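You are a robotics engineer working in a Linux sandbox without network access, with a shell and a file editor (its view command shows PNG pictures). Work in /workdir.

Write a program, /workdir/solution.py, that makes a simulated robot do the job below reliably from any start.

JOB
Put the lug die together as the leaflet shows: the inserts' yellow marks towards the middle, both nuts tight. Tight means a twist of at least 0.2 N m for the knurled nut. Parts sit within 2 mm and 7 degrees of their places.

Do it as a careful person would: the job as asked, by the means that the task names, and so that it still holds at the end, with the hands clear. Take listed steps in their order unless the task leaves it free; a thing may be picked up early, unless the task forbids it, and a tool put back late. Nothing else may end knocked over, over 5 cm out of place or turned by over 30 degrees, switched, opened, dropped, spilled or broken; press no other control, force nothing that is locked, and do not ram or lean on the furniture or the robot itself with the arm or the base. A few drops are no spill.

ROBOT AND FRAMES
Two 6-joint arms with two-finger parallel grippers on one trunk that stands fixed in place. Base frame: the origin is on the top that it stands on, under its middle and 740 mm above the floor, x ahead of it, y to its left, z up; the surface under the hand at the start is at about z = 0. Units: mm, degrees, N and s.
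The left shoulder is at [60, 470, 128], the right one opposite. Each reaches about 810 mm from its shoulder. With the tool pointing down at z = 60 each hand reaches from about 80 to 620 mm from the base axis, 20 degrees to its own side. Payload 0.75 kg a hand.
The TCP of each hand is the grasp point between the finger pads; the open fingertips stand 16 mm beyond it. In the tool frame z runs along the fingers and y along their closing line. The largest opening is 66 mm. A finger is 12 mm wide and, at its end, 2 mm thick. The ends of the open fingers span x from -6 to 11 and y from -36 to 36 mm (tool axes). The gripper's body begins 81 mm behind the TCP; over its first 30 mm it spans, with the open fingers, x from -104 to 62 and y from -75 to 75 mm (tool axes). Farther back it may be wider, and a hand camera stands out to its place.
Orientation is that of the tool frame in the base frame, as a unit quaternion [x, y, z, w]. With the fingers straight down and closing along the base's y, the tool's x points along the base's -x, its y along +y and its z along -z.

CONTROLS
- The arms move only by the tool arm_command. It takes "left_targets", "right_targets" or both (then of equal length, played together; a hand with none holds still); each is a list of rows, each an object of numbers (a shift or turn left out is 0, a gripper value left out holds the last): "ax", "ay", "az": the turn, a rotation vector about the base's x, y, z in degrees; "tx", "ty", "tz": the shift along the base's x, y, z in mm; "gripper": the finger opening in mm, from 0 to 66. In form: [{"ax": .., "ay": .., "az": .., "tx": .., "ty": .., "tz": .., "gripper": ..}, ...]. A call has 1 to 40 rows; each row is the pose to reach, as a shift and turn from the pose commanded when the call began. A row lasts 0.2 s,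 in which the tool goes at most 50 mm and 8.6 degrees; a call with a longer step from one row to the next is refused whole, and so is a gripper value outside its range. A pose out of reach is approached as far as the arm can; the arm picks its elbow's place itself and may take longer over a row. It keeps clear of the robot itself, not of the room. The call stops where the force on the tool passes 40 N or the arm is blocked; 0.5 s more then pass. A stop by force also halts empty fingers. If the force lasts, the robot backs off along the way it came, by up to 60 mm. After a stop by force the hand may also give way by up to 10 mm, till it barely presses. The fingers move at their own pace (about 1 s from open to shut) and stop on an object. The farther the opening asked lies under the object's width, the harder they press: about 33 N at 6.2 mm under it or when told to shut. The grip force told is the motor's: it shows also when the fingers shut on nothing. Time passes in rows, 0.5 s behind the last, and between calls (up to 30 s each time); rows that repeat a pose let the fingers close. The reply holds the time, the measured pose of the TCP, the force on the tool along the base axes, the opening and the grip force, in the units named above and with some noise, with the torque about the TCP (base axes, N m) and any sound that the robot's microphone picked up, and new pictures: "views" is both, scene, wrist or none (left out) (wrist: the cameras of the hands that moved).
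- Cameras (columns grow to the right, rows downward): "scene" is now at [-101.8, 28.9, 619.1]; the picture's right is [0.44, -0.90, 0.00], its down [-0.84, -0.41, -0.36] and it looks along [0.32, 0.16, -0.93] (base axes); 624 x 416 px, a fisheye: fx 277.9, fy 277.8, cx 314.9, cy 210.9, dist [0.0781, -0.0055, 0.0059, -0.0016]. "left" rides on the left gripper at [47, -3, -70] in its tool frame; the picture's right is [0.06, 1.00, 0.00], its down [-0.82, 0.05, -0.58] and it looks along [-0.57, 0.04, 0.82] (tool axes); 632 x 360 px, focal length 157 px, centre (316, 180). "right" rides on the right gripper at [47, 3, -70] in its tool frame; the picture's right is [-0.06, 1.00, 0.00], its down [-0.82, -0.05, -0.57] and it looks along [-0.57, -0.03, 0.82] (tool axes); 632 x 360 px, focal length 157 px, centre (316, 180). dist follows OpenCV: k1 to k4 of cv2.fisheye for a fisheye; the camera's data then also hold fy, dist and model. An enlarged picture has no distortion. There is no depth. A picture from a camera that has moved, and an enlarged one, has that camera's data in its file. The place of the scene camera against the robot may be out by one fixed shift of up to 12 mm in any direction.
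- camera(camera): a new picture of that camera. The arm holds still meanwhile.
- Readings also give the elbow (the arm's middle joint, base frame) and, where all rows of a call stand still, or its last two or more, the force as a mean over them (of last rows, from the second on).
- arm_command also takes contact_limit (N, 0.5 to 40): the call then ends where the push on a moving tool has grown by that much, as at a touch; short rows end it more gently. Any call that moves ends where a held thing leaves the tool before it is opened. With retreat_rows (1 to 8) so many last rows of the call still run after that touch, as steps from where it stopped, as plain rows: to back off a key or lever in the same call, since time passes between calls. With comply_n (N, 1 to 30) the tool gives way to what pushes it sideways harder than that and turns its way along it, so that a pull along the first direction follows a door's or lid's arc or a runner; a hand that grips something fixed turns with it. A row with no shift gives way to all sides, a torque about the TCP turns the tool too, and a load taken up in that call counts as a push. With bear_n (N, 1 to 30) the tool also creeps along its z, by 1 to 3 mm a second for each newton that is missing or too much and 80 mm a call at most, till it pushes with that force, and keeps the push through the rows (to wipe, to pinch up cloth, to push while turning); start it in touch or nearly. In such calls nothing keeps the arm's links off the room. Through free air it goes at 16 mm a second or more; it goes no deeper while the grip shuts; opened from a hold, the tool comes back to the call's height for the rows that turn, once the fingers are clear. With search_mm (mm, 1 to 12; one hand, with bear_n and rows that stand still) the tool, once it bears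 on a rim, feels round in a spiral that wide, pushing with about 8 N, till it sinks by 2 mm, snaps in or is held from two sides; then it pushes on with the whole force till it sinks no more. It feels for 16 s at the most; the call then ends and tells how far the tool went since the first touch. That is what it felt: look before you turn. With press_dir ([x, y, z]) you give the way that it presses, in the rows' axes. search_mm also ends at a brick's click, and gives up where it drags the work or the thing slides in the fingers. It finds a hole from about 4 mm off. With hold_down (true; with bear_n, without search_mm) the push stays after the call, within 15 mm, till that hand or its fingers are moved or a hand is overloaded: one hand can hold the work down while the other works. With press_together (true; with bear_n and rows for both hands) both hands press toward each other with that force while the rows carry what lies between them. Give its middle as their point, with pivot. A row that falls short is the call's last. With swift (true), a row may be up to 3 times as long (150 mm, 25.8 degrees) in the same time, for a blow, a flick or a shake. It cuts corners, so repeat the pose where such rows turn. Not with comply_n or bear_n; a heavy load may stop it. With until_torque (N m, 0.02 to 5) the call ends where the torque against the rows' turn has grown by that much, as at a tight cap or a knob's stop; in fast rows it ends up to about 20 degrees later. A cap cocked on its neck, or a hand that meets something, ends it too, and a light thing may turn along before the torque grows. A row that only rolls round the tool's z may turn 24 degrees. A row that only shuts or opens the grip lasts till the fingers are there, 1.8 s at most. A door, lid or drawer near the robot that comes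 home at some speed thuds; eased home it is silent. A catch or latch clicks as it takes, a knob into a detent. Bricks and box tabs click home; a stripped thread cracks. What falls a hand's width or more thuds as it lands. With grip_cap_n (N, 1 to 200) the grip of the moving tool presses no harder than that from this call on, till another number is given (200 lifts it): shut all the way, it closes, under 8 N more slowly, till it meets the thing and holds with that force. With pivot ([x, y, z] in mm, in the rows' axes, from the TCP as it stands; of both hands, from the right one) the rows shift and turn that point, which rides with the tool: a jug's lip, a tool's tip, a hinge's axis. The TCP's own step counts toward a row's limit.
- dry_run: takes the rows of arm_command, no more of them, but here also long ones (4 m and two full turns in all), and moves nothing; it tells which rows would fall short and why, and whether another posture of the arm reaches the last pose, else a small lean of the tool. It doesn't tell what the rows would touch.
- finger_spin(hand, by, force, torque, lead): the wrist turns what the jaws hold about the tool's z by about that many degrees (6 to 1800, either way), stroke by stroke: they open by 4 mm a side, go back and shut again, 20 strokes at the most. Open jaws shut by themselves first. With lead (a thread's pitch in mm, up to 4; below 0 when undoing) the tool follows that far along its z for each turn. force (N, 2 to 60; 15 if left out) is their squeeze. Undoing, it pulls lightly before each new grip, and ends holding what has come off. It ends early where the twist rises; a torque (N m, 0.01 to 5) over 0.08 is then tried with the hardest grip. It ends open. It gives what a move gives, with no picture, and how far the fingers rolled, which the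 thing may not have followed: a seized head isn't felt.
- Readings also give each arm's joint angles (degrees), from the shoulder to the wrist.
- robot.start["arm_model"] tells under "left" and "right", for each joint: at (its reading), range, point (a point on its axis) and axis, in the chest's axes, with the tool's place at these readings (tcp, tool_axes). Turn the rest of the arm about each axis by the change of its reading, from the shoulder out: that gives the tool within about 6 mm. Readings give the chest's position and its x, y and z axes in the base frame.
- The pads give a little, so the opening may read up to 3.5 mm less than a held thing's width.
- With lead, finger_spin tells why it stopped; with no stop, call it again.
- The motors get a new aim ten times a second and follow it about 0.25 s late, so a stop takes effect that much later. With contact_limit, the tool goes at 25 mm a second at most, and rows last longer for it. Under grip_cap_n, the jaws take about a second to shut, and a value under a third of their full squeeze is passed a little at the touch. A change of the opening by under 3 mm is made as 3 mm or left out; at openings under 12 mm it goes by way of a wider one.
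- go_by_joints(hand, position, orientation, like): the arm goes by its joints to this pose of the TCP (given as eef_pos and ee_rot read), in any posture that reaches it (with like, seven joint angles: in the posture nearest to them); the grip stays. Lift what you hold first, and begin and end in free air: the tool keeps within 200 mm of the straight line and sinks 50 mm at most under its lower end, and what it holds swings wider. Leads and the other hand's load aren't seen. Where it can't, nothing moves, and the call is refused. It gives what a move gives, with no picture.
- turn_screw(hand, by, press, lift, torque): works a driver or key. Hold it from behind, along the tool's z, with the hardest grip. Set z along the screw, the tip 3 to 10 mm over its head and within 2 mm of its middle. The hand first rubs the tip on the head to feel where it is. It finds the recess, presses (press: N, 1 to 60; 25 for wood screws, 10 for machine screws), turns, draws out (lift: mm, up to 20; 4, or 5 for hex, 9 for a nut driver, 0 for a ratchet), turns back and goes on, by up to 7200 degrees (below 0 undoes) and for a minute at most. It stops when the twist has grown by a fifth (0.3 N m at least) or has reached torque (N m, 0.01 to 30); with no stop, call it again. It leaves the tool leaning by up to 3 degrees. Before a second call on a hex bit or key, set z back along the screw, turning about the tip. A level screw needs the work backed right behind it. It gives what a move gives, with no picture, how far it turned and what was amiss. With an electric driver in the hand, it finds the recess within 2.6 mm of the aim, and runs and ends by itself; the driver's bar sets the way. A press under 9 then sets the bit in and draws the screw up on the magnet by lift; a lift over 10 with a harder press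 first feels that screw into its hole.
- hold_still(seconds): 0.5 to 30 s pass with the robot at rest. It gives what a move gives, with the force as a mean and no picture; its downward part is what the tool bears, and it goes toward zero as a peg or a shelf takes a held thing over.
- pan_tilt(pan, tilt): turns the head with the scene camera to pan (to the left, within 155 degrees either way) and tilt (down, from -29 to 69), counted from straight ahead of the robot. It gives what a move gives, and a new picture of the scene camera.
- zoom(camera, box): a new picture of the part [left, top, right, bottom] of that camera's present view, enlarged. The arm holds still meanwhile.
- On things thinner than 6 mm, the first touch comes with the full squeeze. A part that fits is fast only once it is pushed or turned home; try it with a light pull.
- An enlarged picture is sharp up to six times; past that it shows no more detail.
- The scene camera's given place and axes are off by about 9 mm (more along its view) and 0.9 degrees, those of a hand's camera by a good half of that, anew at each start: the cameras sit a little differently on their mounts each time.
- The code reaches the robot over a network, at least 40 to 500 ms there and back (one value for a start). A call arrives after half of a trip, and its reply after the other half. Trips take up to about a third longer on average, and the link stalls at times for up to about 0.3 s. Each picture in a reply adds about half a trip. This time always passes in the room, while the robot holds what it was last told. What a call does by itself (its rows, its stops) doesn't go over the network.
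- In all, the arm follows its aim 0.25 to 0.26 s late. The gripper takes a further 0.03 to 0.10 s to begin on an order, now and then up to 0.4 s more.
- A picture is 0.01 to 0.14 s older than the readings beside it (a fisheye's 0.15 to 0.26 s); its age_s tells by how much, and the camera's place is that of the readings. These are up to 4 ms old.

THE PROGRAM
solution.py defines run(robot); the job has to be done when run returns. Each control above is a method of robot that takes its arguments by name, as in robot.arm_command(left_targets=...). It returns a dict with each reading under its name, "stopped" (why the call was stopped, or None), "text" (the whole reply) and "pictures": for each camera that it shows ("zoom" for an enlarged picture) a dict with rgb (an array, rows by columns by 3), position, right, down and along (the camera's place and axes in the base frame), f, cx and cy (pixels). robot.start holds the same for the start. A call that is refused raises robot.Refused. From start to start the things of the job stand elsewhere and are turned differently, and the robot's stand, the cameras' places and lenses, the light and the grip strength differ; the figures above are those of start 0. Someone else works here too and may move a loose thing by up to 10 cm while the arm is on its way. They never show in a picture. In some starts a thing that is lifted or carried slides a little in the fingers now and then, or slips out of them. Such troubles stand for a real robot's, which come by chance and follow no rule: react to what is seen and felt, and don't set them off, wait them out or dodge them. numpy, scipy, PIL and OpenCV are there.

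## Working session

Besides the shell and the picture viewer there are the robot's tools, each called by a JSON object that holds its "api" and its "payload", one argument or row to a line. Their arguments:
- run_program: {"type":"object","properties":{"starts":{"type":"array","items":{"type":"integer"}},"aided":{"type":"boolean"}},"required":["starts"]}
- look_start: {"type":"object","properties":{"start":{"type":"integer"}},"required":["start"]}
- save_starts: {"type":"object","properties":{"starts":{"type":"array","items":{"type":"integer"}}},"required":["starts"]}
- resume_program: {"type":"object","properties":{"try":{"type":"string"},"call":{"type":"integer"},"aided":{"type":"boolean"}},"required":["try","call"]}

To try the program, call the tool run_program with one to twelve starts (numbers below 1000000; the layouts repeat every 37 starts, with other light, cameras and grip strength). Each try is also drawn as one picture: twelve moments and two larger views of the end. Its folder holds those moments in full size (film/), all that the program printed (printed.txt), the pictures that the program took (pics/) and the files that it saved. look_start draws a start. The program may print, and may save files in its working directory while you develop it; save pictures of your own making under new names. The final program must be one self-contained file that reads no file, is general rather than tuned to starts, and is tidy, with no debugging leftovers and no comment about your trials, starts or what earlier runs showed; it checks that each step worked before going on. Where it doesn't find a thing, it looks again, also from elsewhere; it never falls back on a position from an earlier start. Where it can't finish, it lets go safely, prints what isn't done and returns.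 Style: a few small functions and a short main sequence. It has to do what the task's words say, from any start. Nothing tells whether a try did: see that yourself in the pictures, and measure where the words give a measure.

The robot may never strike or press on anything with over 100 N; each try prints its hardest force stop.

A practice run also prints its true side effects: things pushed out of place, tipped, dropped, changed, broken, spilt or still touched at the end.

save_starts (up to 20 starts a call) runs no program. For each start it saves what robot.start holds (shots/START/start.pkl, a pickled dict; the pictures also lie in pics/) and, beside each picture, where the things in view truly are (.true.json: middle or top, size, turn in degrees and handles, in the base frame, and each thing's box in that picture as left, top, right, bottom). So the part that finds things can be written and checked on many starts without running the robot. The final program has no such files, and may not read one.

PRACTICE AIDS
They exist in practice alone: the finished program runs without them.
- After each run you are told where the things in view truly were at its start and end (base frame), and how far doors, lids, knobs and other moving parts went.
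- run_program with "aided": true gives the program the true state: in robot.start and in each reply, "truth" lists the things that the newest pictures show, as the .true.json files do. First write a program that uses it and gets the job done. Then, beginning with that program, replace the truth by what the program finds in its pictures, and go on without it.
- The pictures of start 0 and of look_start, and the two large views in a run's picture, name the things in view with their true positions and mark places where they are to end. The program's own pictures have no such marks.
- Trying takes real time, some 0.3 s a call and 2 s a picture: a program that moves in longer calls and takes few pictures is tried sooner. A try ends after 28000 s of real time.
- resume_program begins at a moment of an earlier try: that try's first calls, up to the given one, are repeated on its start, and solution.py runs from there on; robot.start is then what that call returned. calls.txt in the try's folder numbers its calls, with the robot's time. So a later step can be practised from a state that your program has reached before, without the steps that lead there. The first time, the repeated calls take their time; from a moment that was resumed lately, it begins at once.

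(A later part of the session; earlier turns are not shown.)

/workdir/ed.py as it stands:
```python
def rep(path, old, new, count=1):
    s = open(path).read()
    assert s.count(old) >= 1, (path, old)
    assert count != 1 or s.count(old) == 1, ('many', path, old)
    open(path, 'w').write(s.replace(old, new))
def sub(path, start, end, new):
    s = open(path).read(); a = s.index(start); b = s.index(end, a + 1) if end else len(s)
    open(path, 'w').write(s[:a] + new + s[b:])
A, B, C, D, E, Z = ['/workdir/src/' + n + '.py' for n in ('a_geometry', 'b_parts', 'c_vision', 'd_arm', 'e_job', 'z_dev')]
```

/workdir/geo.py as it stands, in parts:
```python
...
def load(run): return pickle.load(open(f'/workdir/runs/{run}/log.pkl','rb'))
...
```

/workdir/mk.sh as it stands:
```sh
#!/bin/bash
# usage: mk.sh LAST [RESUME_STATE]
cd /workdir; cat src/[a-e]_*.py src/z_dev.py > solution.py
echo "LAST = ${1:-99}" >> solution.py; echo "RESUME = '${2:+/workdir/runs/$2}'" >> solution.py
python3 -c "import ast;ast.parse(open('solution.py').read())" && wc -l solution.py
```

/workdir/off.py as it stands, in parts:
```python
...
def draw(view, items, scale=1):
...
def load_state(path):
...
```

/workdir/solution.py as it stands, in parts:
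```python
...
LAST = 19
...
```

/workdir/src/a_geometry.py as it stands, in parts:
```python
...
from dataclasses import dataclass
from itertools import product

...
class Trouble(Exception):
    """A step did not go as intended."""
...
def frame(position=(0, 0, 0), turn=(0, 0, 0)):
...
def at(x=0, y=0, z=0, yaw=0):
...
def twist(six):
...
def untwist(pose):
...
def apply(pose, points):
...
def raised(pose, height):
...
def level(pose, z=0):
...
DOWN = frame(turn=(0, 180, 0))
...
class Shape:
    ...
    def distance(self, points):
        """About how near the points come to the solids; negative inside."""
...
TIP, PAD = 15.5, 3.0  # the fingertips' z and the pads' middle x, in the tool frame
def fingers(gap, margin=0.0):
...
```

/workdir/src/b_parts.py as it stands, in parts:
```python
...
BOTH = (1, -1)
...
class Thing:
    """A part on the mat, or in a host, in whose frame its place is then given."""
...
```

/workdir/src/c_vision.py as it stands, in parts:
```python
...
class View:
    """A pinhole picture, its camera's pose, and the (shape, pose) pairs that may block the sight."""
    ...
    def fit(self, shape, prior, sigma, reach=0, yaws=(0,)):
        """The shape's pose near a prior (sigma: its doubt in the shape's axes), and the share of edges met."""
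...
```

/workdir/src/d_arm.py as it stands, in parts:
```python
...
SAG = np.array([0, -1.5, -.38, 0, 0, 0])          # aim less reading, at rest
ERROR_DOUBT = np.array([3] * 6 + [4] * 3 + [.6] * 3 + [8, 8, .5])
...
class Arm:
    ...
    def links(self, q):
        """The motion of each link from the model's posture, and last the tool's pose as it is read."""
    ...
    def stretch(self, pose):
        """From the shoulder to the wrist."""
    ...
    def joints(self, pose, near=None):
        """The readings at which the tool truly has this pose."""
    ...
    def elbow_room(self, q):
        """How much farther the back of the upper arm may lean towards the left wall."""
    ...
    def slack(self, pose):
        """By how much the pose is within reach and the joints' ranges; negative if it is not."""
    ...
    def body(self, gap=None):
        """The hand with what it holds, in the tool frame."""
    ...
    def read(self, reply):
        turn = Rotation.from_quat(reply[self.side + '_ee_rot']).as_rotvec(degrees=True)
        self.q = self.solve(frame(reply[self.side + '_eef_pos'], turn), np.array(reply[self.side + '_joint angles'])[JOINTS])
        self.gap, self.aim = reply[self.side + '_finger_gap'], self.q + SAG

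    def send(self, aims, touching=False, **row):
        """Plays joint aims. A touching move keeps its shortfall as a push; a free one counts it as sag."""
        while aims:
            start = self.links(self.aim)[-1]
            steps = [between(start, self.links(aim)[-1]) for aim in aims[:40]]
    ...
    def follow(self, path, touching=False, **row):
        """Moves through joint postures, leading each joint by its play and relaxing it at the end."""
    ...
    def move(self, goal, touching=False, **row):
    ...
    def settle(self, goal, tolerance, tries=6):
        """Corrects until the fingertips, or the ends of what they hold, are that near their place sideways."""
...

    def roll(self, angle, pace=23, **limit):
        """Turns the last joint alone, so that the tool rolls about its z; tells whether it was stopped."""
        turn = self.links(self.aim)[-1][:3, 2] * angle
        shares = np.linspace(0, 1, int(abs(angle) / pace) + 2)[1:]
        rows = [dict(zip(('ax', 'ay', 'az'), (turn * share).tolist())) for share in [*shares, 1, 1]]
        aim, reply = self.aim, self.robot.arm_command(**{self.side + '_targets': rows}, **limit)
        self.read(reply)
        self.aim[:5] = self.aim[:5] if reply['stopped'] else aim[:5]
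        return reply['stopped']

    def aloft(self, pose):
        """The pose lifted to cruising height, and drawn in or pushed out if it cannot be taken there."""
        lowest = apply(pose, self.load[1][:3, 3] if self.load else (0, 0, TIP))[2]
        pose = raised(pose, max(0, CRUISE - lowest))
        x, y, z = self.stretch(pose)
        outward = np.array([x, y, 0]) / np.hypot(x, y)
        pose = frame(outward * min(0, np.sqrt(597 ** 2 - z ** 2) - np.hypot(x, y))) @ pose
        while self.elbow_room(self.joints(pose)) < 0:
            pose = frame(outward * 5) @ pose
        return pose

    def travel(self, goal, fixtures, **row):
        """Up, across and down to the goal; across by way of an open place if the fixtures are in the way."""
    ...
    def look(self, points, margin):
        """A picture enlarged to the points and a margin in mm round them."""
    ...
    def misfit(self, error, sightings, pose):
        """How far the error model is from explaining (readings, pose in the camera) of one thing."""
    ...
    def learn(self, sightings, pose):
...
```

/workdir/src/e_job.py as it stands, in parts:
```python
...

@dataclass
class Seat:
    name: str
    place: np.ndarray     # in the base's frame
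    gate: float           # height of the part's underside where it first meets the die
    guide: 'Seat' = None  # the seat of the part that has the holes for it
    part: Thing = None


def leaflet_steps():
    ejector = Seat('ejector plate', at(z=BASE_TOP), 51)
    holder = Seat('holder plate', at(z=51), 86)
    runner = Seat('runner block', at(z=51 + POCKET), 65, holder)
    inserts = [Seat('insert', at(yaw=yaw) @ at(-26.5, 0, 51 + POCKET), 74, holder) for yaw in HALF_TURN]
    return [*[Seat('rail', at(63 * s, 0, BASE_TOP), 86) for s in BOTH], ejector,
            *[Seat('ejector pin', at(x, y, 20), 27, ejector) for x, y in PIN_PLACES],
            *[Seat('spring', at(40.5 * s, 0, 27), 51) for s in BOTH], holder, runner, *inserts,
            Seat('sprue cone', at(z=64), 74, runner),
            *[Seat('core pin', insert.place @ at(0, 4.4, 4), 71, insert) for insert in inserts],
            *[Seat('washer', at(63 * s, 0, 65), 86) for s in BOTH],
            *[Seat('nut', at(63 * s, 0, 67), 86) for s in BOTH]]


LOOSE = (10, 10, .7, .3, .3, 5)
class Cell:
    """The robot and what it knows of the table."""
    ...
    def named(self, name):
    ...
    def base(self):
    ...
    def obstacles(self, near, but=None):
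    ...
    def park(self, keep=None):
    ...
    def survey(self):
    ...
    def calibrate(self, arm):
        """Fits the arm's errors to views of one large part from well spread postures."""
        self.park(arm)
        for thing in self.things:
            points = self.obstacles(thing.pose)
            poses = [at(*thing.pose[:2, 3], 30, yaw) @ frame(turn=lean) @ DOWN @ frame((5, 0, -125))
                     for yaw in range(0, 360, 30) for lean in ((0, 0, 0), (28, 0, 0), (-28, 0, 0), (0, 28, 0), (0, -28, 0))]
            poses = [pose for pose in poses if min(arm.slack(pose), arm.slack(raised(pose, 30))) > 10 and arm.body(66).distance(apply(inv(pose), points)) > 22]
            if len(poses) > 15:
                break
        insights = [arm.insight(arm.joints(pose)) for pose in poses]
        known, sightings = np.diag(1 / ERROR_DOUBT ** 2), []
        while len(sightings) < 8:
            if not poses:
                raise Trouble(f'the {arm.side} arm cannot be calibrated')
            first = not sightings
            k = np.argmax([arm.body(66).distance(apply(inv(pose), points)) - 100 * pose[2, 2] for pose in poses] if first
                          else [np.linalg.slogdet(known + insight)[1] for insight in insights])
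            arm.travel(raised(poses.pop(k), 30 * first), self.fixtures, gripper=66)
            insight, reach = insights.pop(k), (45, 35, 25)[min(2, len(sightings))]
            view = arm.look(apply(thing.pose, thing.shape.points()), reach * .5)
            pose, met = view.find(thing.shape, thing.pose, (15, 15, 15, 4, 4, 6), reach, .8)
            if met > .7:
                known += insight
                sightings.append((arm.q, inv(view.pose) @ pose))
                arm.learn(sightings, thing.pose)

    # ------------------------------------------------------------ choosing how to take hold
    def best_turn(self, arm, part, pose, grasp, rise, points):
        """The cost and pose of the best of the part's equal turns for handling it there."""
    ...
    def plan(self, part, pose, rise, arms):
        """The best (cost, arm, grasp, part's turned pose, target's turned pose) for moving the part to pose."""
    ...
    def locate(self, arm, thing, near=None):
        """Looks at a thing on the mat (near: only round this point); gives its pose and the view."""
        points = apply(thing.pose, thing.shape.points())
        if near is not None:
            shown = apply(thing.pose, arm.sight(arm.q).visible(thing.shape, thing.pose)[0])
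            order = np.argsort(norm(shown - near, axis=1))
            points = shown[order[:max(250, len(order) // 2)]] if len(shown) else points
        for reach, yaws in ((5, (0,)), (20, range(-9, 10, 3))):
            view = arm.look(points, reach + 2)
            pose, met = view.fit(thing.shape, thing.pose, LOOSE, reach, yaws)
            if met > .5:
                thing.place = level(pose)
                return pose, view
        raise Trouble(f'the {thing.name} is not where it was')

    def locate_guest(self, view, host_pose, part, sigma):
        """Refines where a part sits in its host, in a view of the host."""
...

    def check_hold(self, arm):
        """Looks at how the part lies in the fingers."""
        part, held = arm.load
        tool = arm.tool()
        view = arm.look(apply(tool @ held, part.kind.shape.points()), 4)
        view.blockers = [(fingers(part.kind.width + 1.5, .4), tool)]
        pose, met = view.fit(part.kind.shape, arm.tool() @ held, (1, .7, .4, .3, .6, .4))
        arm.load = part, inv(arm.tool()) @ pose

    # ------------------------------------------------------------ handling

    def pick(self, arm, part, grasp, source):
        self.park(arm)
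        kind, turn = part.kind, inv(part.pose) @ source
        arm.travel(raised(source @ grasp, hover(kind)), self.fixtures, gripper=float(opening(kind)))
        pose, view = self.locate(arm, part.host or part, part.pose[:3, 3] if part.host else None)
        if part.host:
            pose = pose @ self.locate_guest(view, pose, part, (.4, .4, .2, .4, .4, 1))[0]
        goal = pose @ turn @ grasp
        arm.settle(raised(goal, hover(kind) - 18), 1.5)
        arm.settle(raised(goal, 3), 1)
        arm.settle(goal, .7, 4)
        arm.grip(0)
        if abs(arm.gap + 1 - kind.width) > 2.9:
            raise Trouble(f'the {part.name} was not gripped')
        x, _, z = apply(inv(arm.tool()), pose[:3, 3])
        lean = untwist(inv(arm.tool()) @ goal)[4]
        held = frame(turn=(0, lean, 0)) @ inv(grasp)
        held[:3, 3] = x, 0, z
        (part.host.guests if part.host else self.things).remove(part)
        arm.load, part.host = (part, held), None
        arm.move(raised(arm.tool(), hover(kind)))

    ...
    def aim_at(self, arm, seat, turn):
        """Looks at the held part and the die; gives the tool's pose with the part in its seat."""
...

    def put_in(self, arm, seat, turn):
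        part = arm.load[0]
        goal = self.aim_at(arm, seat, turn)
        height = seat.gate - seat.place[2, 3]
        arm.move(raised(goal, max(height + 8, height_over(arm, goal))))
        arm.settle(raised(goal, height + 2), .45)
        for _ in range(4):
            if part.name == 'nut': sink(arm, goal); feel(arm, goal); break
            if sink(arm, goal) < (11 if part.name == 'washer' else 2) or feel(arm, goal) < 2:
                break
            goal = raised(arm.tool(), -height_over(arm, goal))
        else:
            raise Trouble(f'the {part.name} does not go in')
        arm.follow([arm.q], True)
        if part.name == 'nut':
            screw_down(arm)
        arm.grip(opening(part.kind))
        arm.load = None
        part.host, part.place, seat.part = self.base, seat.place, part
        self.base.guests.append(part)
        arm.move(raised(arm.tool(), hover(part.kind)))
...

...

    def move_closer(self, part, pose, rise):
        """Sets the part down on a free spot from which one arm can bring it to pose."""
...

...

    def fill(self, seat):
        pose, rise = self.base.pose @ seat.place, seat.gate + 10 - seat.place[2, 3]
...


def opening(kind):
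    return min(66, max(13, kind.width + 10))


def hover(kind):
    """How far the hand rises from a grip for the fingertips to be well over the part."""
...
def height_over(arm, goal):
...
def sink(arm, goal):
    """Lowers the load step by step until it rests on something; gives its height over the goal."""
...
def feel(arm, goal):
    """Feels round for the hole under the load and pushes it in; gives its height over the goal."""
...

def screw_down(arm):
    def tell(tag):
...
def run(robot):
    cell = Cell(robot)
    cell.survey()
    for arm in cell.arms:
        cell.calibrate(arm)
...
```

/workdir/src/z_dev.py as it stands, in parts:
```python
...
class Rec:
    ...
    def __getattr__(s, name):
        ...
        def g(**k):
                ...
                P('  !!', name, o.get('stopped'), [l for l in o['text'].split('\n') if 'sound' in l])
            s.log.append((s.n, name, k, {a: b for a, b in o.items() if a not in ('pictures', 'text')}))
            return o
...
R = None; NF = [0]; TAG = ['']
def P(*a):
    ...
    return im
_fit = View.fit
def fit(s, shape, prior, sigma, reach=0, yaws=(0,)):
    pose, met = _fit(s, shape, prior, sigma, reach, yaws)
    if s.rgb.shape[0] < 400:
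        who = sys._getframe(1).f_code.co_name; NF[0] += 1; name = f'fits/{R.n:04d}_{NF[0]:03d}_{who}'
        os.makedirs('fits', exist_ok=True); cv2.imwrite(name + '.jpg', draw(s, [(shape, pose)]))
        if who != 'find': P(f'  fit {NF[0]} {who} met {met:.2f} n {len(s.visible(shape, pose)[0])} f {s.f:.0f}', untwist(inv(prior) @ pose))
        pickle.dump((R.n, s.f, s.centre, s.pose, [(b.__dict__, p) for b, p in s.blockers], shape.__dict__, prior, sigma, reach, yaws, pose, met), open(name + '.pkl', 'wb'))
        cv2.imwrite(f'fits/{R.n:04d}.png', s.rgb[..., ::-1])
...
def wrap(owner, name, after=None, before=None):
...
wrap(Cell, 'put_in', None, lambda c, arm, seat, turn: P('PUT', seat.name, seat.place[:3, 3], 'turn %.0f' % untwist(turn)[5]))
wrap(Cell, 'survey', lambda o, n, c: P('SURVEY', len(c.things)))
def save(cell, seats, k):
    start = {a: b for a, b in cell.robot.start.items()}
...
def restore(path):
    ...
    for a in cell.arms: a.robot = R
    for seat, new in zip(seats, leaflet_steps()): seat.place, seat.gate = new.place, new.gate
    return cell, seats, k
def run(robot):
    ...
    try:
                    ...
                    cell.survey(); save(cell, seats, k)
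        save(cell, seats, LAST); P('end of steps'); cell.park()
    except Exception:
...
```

```bash
cd /workdir && cp -r src src_023 && python3 - <<'E'
from ed import *
rep(A, 'from itertools import product', 'from itertools import groupby, product')
# ---- arm
rep(D, '''        self.gap, self.aim = reply[self.side + '_finger_gap'], self.q + SAG
''', '''        self.gap, self.aim = reply[self.side + '_finger_gap'], self.q + SAG
        self.torque = abs(reply[self.side + '_torque'][2])

    def grips(self, part):
        return abs(self.gap + .8 - part.kind.width) < 2.7
''')
sub(D, '    def roll(self', '    def aloft(self', '''    def roll(self, end, pace=23, **limit):
        """Turns the last joint alone to this angle; tells whether the turn was stopped."""
        turn = self.links(self.aim)[5][:3, :3] @ self.axes[5] * (end - self.q[5])
        shares = np.linspace(0, 1, int(norm(turn) / pace) + 2)[1:]
        rows = [dict(zip(('ax', 'ay', 'az'), (turn * share).tolist())) for share in [*shares, 1]]
        aim, reply = self.aim, self.robot.arm_command(**{self.side + '_targets': rows}, **limit)
        self.read(reply)
        if not reply['stopped']:
            self.aim[:5] = aim[:5]
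        return reply['stopped']

''')
# ---- job
rep(E, '''    guide: 'Seat' = None  # the seat of the part that has the holes for it
''', '''    guide: 'Seat' = None  # the seat of the part that has the holes for it
    leeway: float = 3.5   # from how far over its place it may be let go
''')
rep(E, '''[Seat('washer', at(63 * s, 0, 65), 86) for s in BOTH]''', '''[Seat('washer', at(63 * s, 0, 65), 86, leeway=11) for s in BOTH]''')
rep(E, '''[Seat('nut', at(63 * s, 0, 67), 86) for s in BOTH]]''', '''[Seat('nut', at(63 * s, 0, THREAD_START), 86) for s in BOTH]]''')
rep(E, '''@dataclass
class Seat:''', '''THREAD_START, NUT_SEATED = 76, 67   # heights of a nut's underside
TIGHT = .35                         # N m beyond the wrist's friction


@dataclass
class Seat:''')
rep(E, '''            poses = [pose for pose in poses if min(arm.slack(pose), arm.slack(raised(pose, 30))) > 10 and arm.body(66).distance(apply(inv(pose), points)) > 22]''',
'''            poses = [pose for pose in poses if min(arm.slack(pose), arm.slack(raised(pose, 30))) > 10
                     and arm.body(66).distance(apply(inv(pose), points)) > 22]''')
rep(E, '''        known, sightings = np.diag(1 / ERROR_DOUBT ** 2), []
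        while len(sightings) < 8:
            if not poses:
                raise Trouble(f'the {arm.side} arm cannot be calibrated')
''', '''        known, sightings, misses = np.diag(1 / ERROR_DOUBT ** 2), [], 0
        while len(sightings) < 8 and misses < 4 and poses:
''')
rep(E, '''            if met > .7:
                known += insight
                sightings.append((arm.q, inv(view.pose) @ pose))
                arm.learn(sightings, thing.pose)
''', '''            misses = 0 if met > .7 else misses + 1
            if not misses:
                known += insight
                sightings.append((arm.q, inv(view.pose) @ pose))
                arm.learn(sightings, thing.pose)
        if len(sightings) < 8 or arm.misfit(arm.error, sightings, thing.pose).std() > 2.5:
            arm.error = np.zeros(15)
            raise Trouble(f'the {arm.side} arm cannot be calibrated')
''')
rep(E, '''        for reach, yaws in ((5, (0,)), (20, range(-9, 10, 3))):
            view = arm.look(points, reach + 2)
            pose, met = view.fit(thing.shape, thing.pose, LOOSE, reach, yaws)
            if met > .5:
                thing.place = level(pose)
                return pose, view
        raise Trouble(f'the {thing.name} is not where it was')
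''', '''        fits = []
        for reach, yaws, enough in ((5, (0,), .55), (20, range(-9, 10, 3), .42)):
            view = arm.look(points, reach + 2)
            fits.append((*view.fit(thing.shape, thing.pose, LOOSE, reach, yaws), view))
            pose, met, view = max(fits, key=lambda fit: fit[1])
            if met > enough:
                thing.place = level(pose)
                return pose, view
        raise Trouble(f'the {thing.name} is not where it was')
''')
sub(E, '    def check_hold(self', '    # ------------------------------------------------------------ handling', '''    def check_hold(self, arm):
        """Looks at how the part lies in the fingers, allowing for it to have slid or swung."""
        part, held = arm.load
        if not arm.grips(part):
            raise Trouble(f'the {part.name} has slipped out')
        tool, pads = arm.tool(), at(PAD, 0, TIP - 4)
        view = arm.look(apply(tool @ held, part.kind.shape.points()), 6)
        view.blockers = [(fingers(part.kind.width + 1.5, .4), tool)]
        fits = []
        for slide, swing in product((0, 2, 4, 6, 9, -2, -4), (0, 4, -4, 9, -9)):
            guess = tool @ pads @ frame(turn=(0, swing, 0)) @ inv(pads) @ held @ at(z=-slide)
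            sigma = (1, .7, 1, .3, 2, .4) if slide or swing else (1, .7, .4, .3, .6, .4)
            pose, met = view.fit(part.kind.shape, guess, sigma)
            fits.append((met - .08 * bool(slide or swing) - .008 * (abs(slide) + abs(swing)), pose))
        arm.load = part, inv(tool) @ max(fits, key=lambda fit: fit[0])[1]

''')
rep(E, '''        if abs(arm.gap + 1 - kind.width) > 2.9:
''', '''        if not arm.grips(part):
''')
sub(E, '    def put_in(self', '    def move_closer(self', '''    def put_in(self, arm, seat, turn):
        height = seat.gate - seat.place[2, 3]
        for _ in range(4):
            goal = self.aim_at(arm, seat, turn)
            arm.move(raised(goal, max(height + 8, height_over(arm, goal))))
            arm.settle(raised(goal, height + 2), .45)
            if work_in(arm, goal, seat.leeway):
                break
            arm.move(raised(goal, height + 10))
        else:
            raise Trouble(f'the {seat.name} does not go in')
        part = seat.part = let_go(arm)
        part.host, part.place = self.base, seat.place
        self.base.guests.append(part)

    def check_seat(self, arm, seat):
        pose, view = self.locate(arm, self.base, apply(self.base.pose, seat.place[:3, 3]))
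        place, met = self.locate_guest(view, pose, seat.part, (1, 1, 1, 1, 1, 2))

''')
rep(E, '''        sink(arm, goal)
        arm.follow([arm.q], True)
        part.place = level(arm.tool() @ held)
        arm.grip(opening(part.kind))
        arm.load = None
        self.things.append(part)
        arm.move(raised(arm.tool(), hover(part.kind)))
''', '''        sink(arm, goal)
        part.place = level(arm.tool() @ held)
        self.things.append(let_go(arm))
''')
sub(E, '    def fill(self', 'def opening(kind)', '''    def fetch(self, name, pose, rise):
        """Picks up the part that is easiest to bring to pose; gives the arm."""
        parts = sorted(self.named(name), key=lambda part: norm(part.pose[:3, 3] - pose[:3, 3]))
        if not parts:
            raise Trouble(f'no {name} is in sight')
        plans = [(self.plan(part, pose, rise, self.arms), part) for part in parts[:2]]
        (_, arm, *how), part = min(plans, key=lambda entry: entry[0][0])
        if not arm:
            self.move_closer(part, pose, rise)
            _, arm, *how = self.plan(part, pose, rise, self.arms)
        self.pick(arm, part, *how[:2])
        return arm

    def fill(self, seat):
        pose, rise = self.base.pose @ seat.place, seat.gate + 10 - seat.place[2, 3]
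        arm = next((arm for arm in self.arms if arm.load), None) or self.fetch(seat.name, pose, rise)
        self.park(arm)
        part, held = arm.load
        _, target = self.best_turn(arm, part, pose, inv(held), rise, self.obstacles(pose))
        self.put_in(arm, seat, inv(pose) @ target)
        self.check_seat(arm, seat)

    # ------------------------------------------------------------ tightening

    def free_arc(self, arm, nut, grip):
        """The longest run of the last joint's angles at which the open hand round the nut touches nothing."""
        if norm(arm.stretch(raised(grip, 50))) > 600 or arm.elbow_room(arm.joints(raised(grip, 50))) < 0:
            return []
        q, points, hand = arm.joints(grip), self.obstacles(grip, nut), arm.body(opening(nut.kind))
        arcs = groupby(range(-160 * arm.sign, 161 * arm.sign, 10 * arm.sign),
                       lambda angle: hand.distance(apply(inv(arm.tool(np.r_[q[:5], angle])), points)) > 4)
        return max((list(arc)[::-1] for free, arc in arcs if free), key=len, default=[])

    def tighten(self, seat):
        """Runs the nut down in strokes until it takes the twist."""
        nut, over = seat.part, at(*seat.place[:2, 3], NUT_SEATED + 10.5) @ DOWN @ at(z=-TIP)
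        arcs = {arm: self.free_arc(arm, nut, self.base.pose @ over) for arm in self.arms}
        arm = max(arcs, key=lambda arm: min(len(arcs[arm]), 25) * 20 - norm(arm.stretch(nut.pose @ DOWN)))
        if len(arcs[arm]) < 5:
            raise Trouble('there is no room to turn the nut')
        first, *_, last = arcs[arm]
        self.park(arm)
        arm.travel(raised(rolled(arm, self.base.pose @ over, first), 46), self.fixtures, gripper=opening(nut.kind))
        grip = rolled(arm, self.locate(arm, self.base, nut.pose[:3, 3])[0] @ over, first)
        arm.settle(raised(grip, 24), 1.5)
        friction = []
        for _ in range(4500 // abs(last - first)):
            arm.settle(grip, 1, 3)
            arm.grip(0)
            if not arm.grips(nut):
                raise Trouble('the nut was not gripped')
            tight = stroke(arm, last, friction)
            arm.grip(opening(nut.kind))
            if tight:
                break
            arm.roll(first)
        else:
            raise Trouble('the nut does not get tight')
        arm.move(raised(arm.tool(), 46))
        nut.place = seat.place = at(*seat.place[:2, 3], NUT_SEATED)
        self.check_seat(arm, seat)

    # ------------------------------------------------------------ troubles

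    def recover(self):
        """Lifts the hands clear, notes what has slipped out of them, and maps the table anew."""
        for arm in self.out:
            if arm.load:
                arm.grip(0)
                arm.load = arm.load if arm.grips(arm.load[0]) else None
            if not arm.load:
                arm.grip(min(66, arm.gap + 10))
            arm.move(raised(arm.tool(), 30 * (arm.slack(raised(arm.tool(), 30)) > 0)))
        self.survey()

    def attempt(self, step, *details):
        for tries_left in (3, 2, 1, 0):
            try:
                if tries_left < 3:
                    self.recover()
                return step(*details)
            except (Trouble, self.robot.Refused):
                if not tries_left:
                    raise


''')
rep(E, "gripper=float(opening(kind)))", "gripper=opening(kind))")
rep(E, "    return min(66, max(13, kind.width + 10))", "    return min(66., max(13., kind.width + 10.))")
sub(E, 'def screw_down(arm):', None, '''def work_in(arm, goal, leeway):
    """Lowers the load, feeling for the way where it is held up; tells whether it has got home."""
    for feels_left in (2, 1, 0):
        height = sink(arm, goal)
        if height < leeway or not feels_left:
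            return height < leeway
        lower = feel(arm, goal)
        if lower < leeway or lower > height - 1.8:
            return lower < leeway
        goal = raised(arm.tool(), -lower)


def let_go(arm):
    """Eases off the push, opens the fingers and lifts them clear; gives the part."""
    part = arm.load[0]
    arm.follow([arm.q], True)
    arm.grip(opening(part.kind))
    arm.load = None
    arm.move(raised(arm.tool(), hover(part.kind)))
    return part


def rolled(arm, pose, angle):
    """The pose turned about its z so that the last joint stands at this angle."""
    return arm.tool(np.r_[arm.joints(pose)[:5], angle])


def stroke(arm, last, friction):
    """Turns the gripped nut on, in small steps once it bears; tells whether it is tight."""
    while abs(last - arm.q[5]) > 8:
        if not arm.roll(last, 12, until_torque=.12):
            friction.append(arm.torque)
            return False
        for step in range(10):
            if abs(last - arm.q[5]) < 8 or arm.roll(arm.q[5] - 5 * arm.sign):
                break
            twist_now = arm.torque - np.median(friction or [.1])
            if twist_now > TIGHT or step == 9 and twist_now > .25:
                return True
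            if step > 2 and twist_now < .08:
                break
    return False


def run(robot):
    cell, seats = Cell(robot), leaflet_steps()
    cell.attempt(cell.survey)
    for arm in cell.arms:
        cell.attempt(cell.calibrate, arm)
    for seat in seats:
        cell.attempt(cell.fill, seat)
    for seat in seats[-2:]:
        cell.attempt(cell.tighten, seat)
    cell.park()
''')
# ---- dev
rep(Z, '''            s.log.append((s.n, name, k,''', '''            if 'truth' in o and o.get('pictures'): s.truth = o['truth']
            if s.n % 50 == 0: pickle.dump(s.log, open('log.pkl', 'wb'))
            s.log.append((s.n, name, k,''')
rep(Z, '''        who = sys._getframe(1).f_code.co_name; NF[0] += 1; name =''', '''        who = sys._getframe(1).f_code.co_name
        if who == 'check_hold':
            HOLD.append((met, s, shape, prior, sigma, pose)); return pose, met
        NF[0] += 1; name =''')
rep(Z, '_fit = View.fit\n', '_fit = View.fit; HOLD = []\n')
rep(Z, '''def save(cell, seats, k):''', '''def held_note(o, n, cell, arm):
    met, s, shape, prior, sigma, pose = HOLD[0]; got = arm.tool() @ arm.load[1]
    best = max(HOLD, key=lambda h: h[0]); chosen = min(HOLD, key=lambda h: norm(h[5] - got)); NF[0] += 1; name = f'fits/{R.n:04d}_{NF[0]:03d}_hold'
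    P(f'  hold {NF[0]} met {met:.2f} best {best[0]:.2f}', 'SLID' if chosen is not HOLD[0] else '', untwist(inv(prior) @ got), 'gap', arm.gap)
    cv2.imwrite(name + '.jpg', draw(s, [(shape, got)])); cv2.imwrite(f'fits/{R.n:04d}.png', s.rgb[..., ::-1])
    pickle.dump((R.n, s.f, s.centre, s.pose, [(b.__dict__, p) for b, p in s.blockers], shape.__dict__, prior, sigma, 0, (0,), got, met), open(name + '.pkl', 'wb'))
    HOLD.clear()
wrap(Cell, 'check_hold', held_note)
wrap(Arm, 'roll', lambda o, n, arm, *a, **k: P('  roll %.0f T %.2f' % (arm.q[5], arm.torque), apply(arm.tool(), (0, 0, TIP))))
wrap(Cell, 'check_seat', None, lambda *a: P('CHECK'))
wrap(Cell, 'recover', None, lambda *a: P('RECOVER'))
def noisy(name):
    f = getattr(Cell, name)
    def g(*a):
        try: return f(*a)
        except Exception as e: P('TROUBLE', name, type(e).__name__, str(e)[:200]); raise
    setattr(Cell, name, g)
for name in ('fill', 'tighten', 'calibrate', 'recover', 'survey'): noisy(name)
_pt = photograph_table
def photograph_table(robot):
    view = _pt(robot); cv2.imwrite(f'map{R.n:04d}.png', view.rgb[..., ::-1]); pickle.dump((view.f, view.centre, view.pose), open(f'map{R.n:04d}.pkl', 'wb')); return view
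def save(cell, seats, k):''')
rep(Z, "wrap(Cell, 'survey', lambda o, n, c: P('SURVEY', len(c.things)))", "wrap(Cell, 'survey', lambda o, n, c: P('SURVEY', len(c.things), [(t.name[:3], *untwist(t.pose)[[0, 1, 5]].round().astype(int).tolist()) for t in c.things]))")
rep(Z, "seat.place, seat.gate = new.place, new.gate", "seat.place, seat.gate, seat.leeway = new.place, new.gate, new.leeway")
sub(Z, '''            cell.survey()
            for arm in cell.arms: cell.calibrate(arm)''', "        save(cell, seats, LAST)", '''            cell.attempt(cell.survey)
            for arm in cell.arms if LAST else (): cell.attempt(cell.calibrate, arm)
        steps = [(cell.fill, seat) for seat in seats] + [(cell.tighten, seat) for seat in seats[-2:]]
        for k in range(first, min(LAST, len(steps))):
            save(cell, seats, k); P(f'===== STEP {k} {steps[k][1].name} real {time.time() - t0:.0f} robot {R.real:.0f} sim {R.last.get("time_s")}')
            cell.attempt(*steps[k])
''')
E
./mk.sh 99; python3 - <<'E'
from off import *
cell,seats,k,n=load_state('runs/020_start4/state18.pkl')
for arm in cell.arms:
    print(arm.side, arm.links(arm.q)[5][:3,:3]@arm.axes[5], arm.tool()[:3,2])
    nut=Thing('nut',at(63,0,76),cell.base)
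    over=at(63,0,77.5)@DOWN@at(z=-TIP)
    t=time.time(); a=cell.free_arc(arm,nut,cell.base.pose@over); print(a[:1],a[-1:],time.time()-t)
E
```

```text
1333 solution.py
left [ 0.01 -0.03  1.  ] [ 0.01 -0.   -1.  ]
[160] [-160] 0.09953713417053223
right [ 0.01  0.01 -1.  ] [ 0.  0. -1.]
[] [] 4.1484832763671875e-05
```

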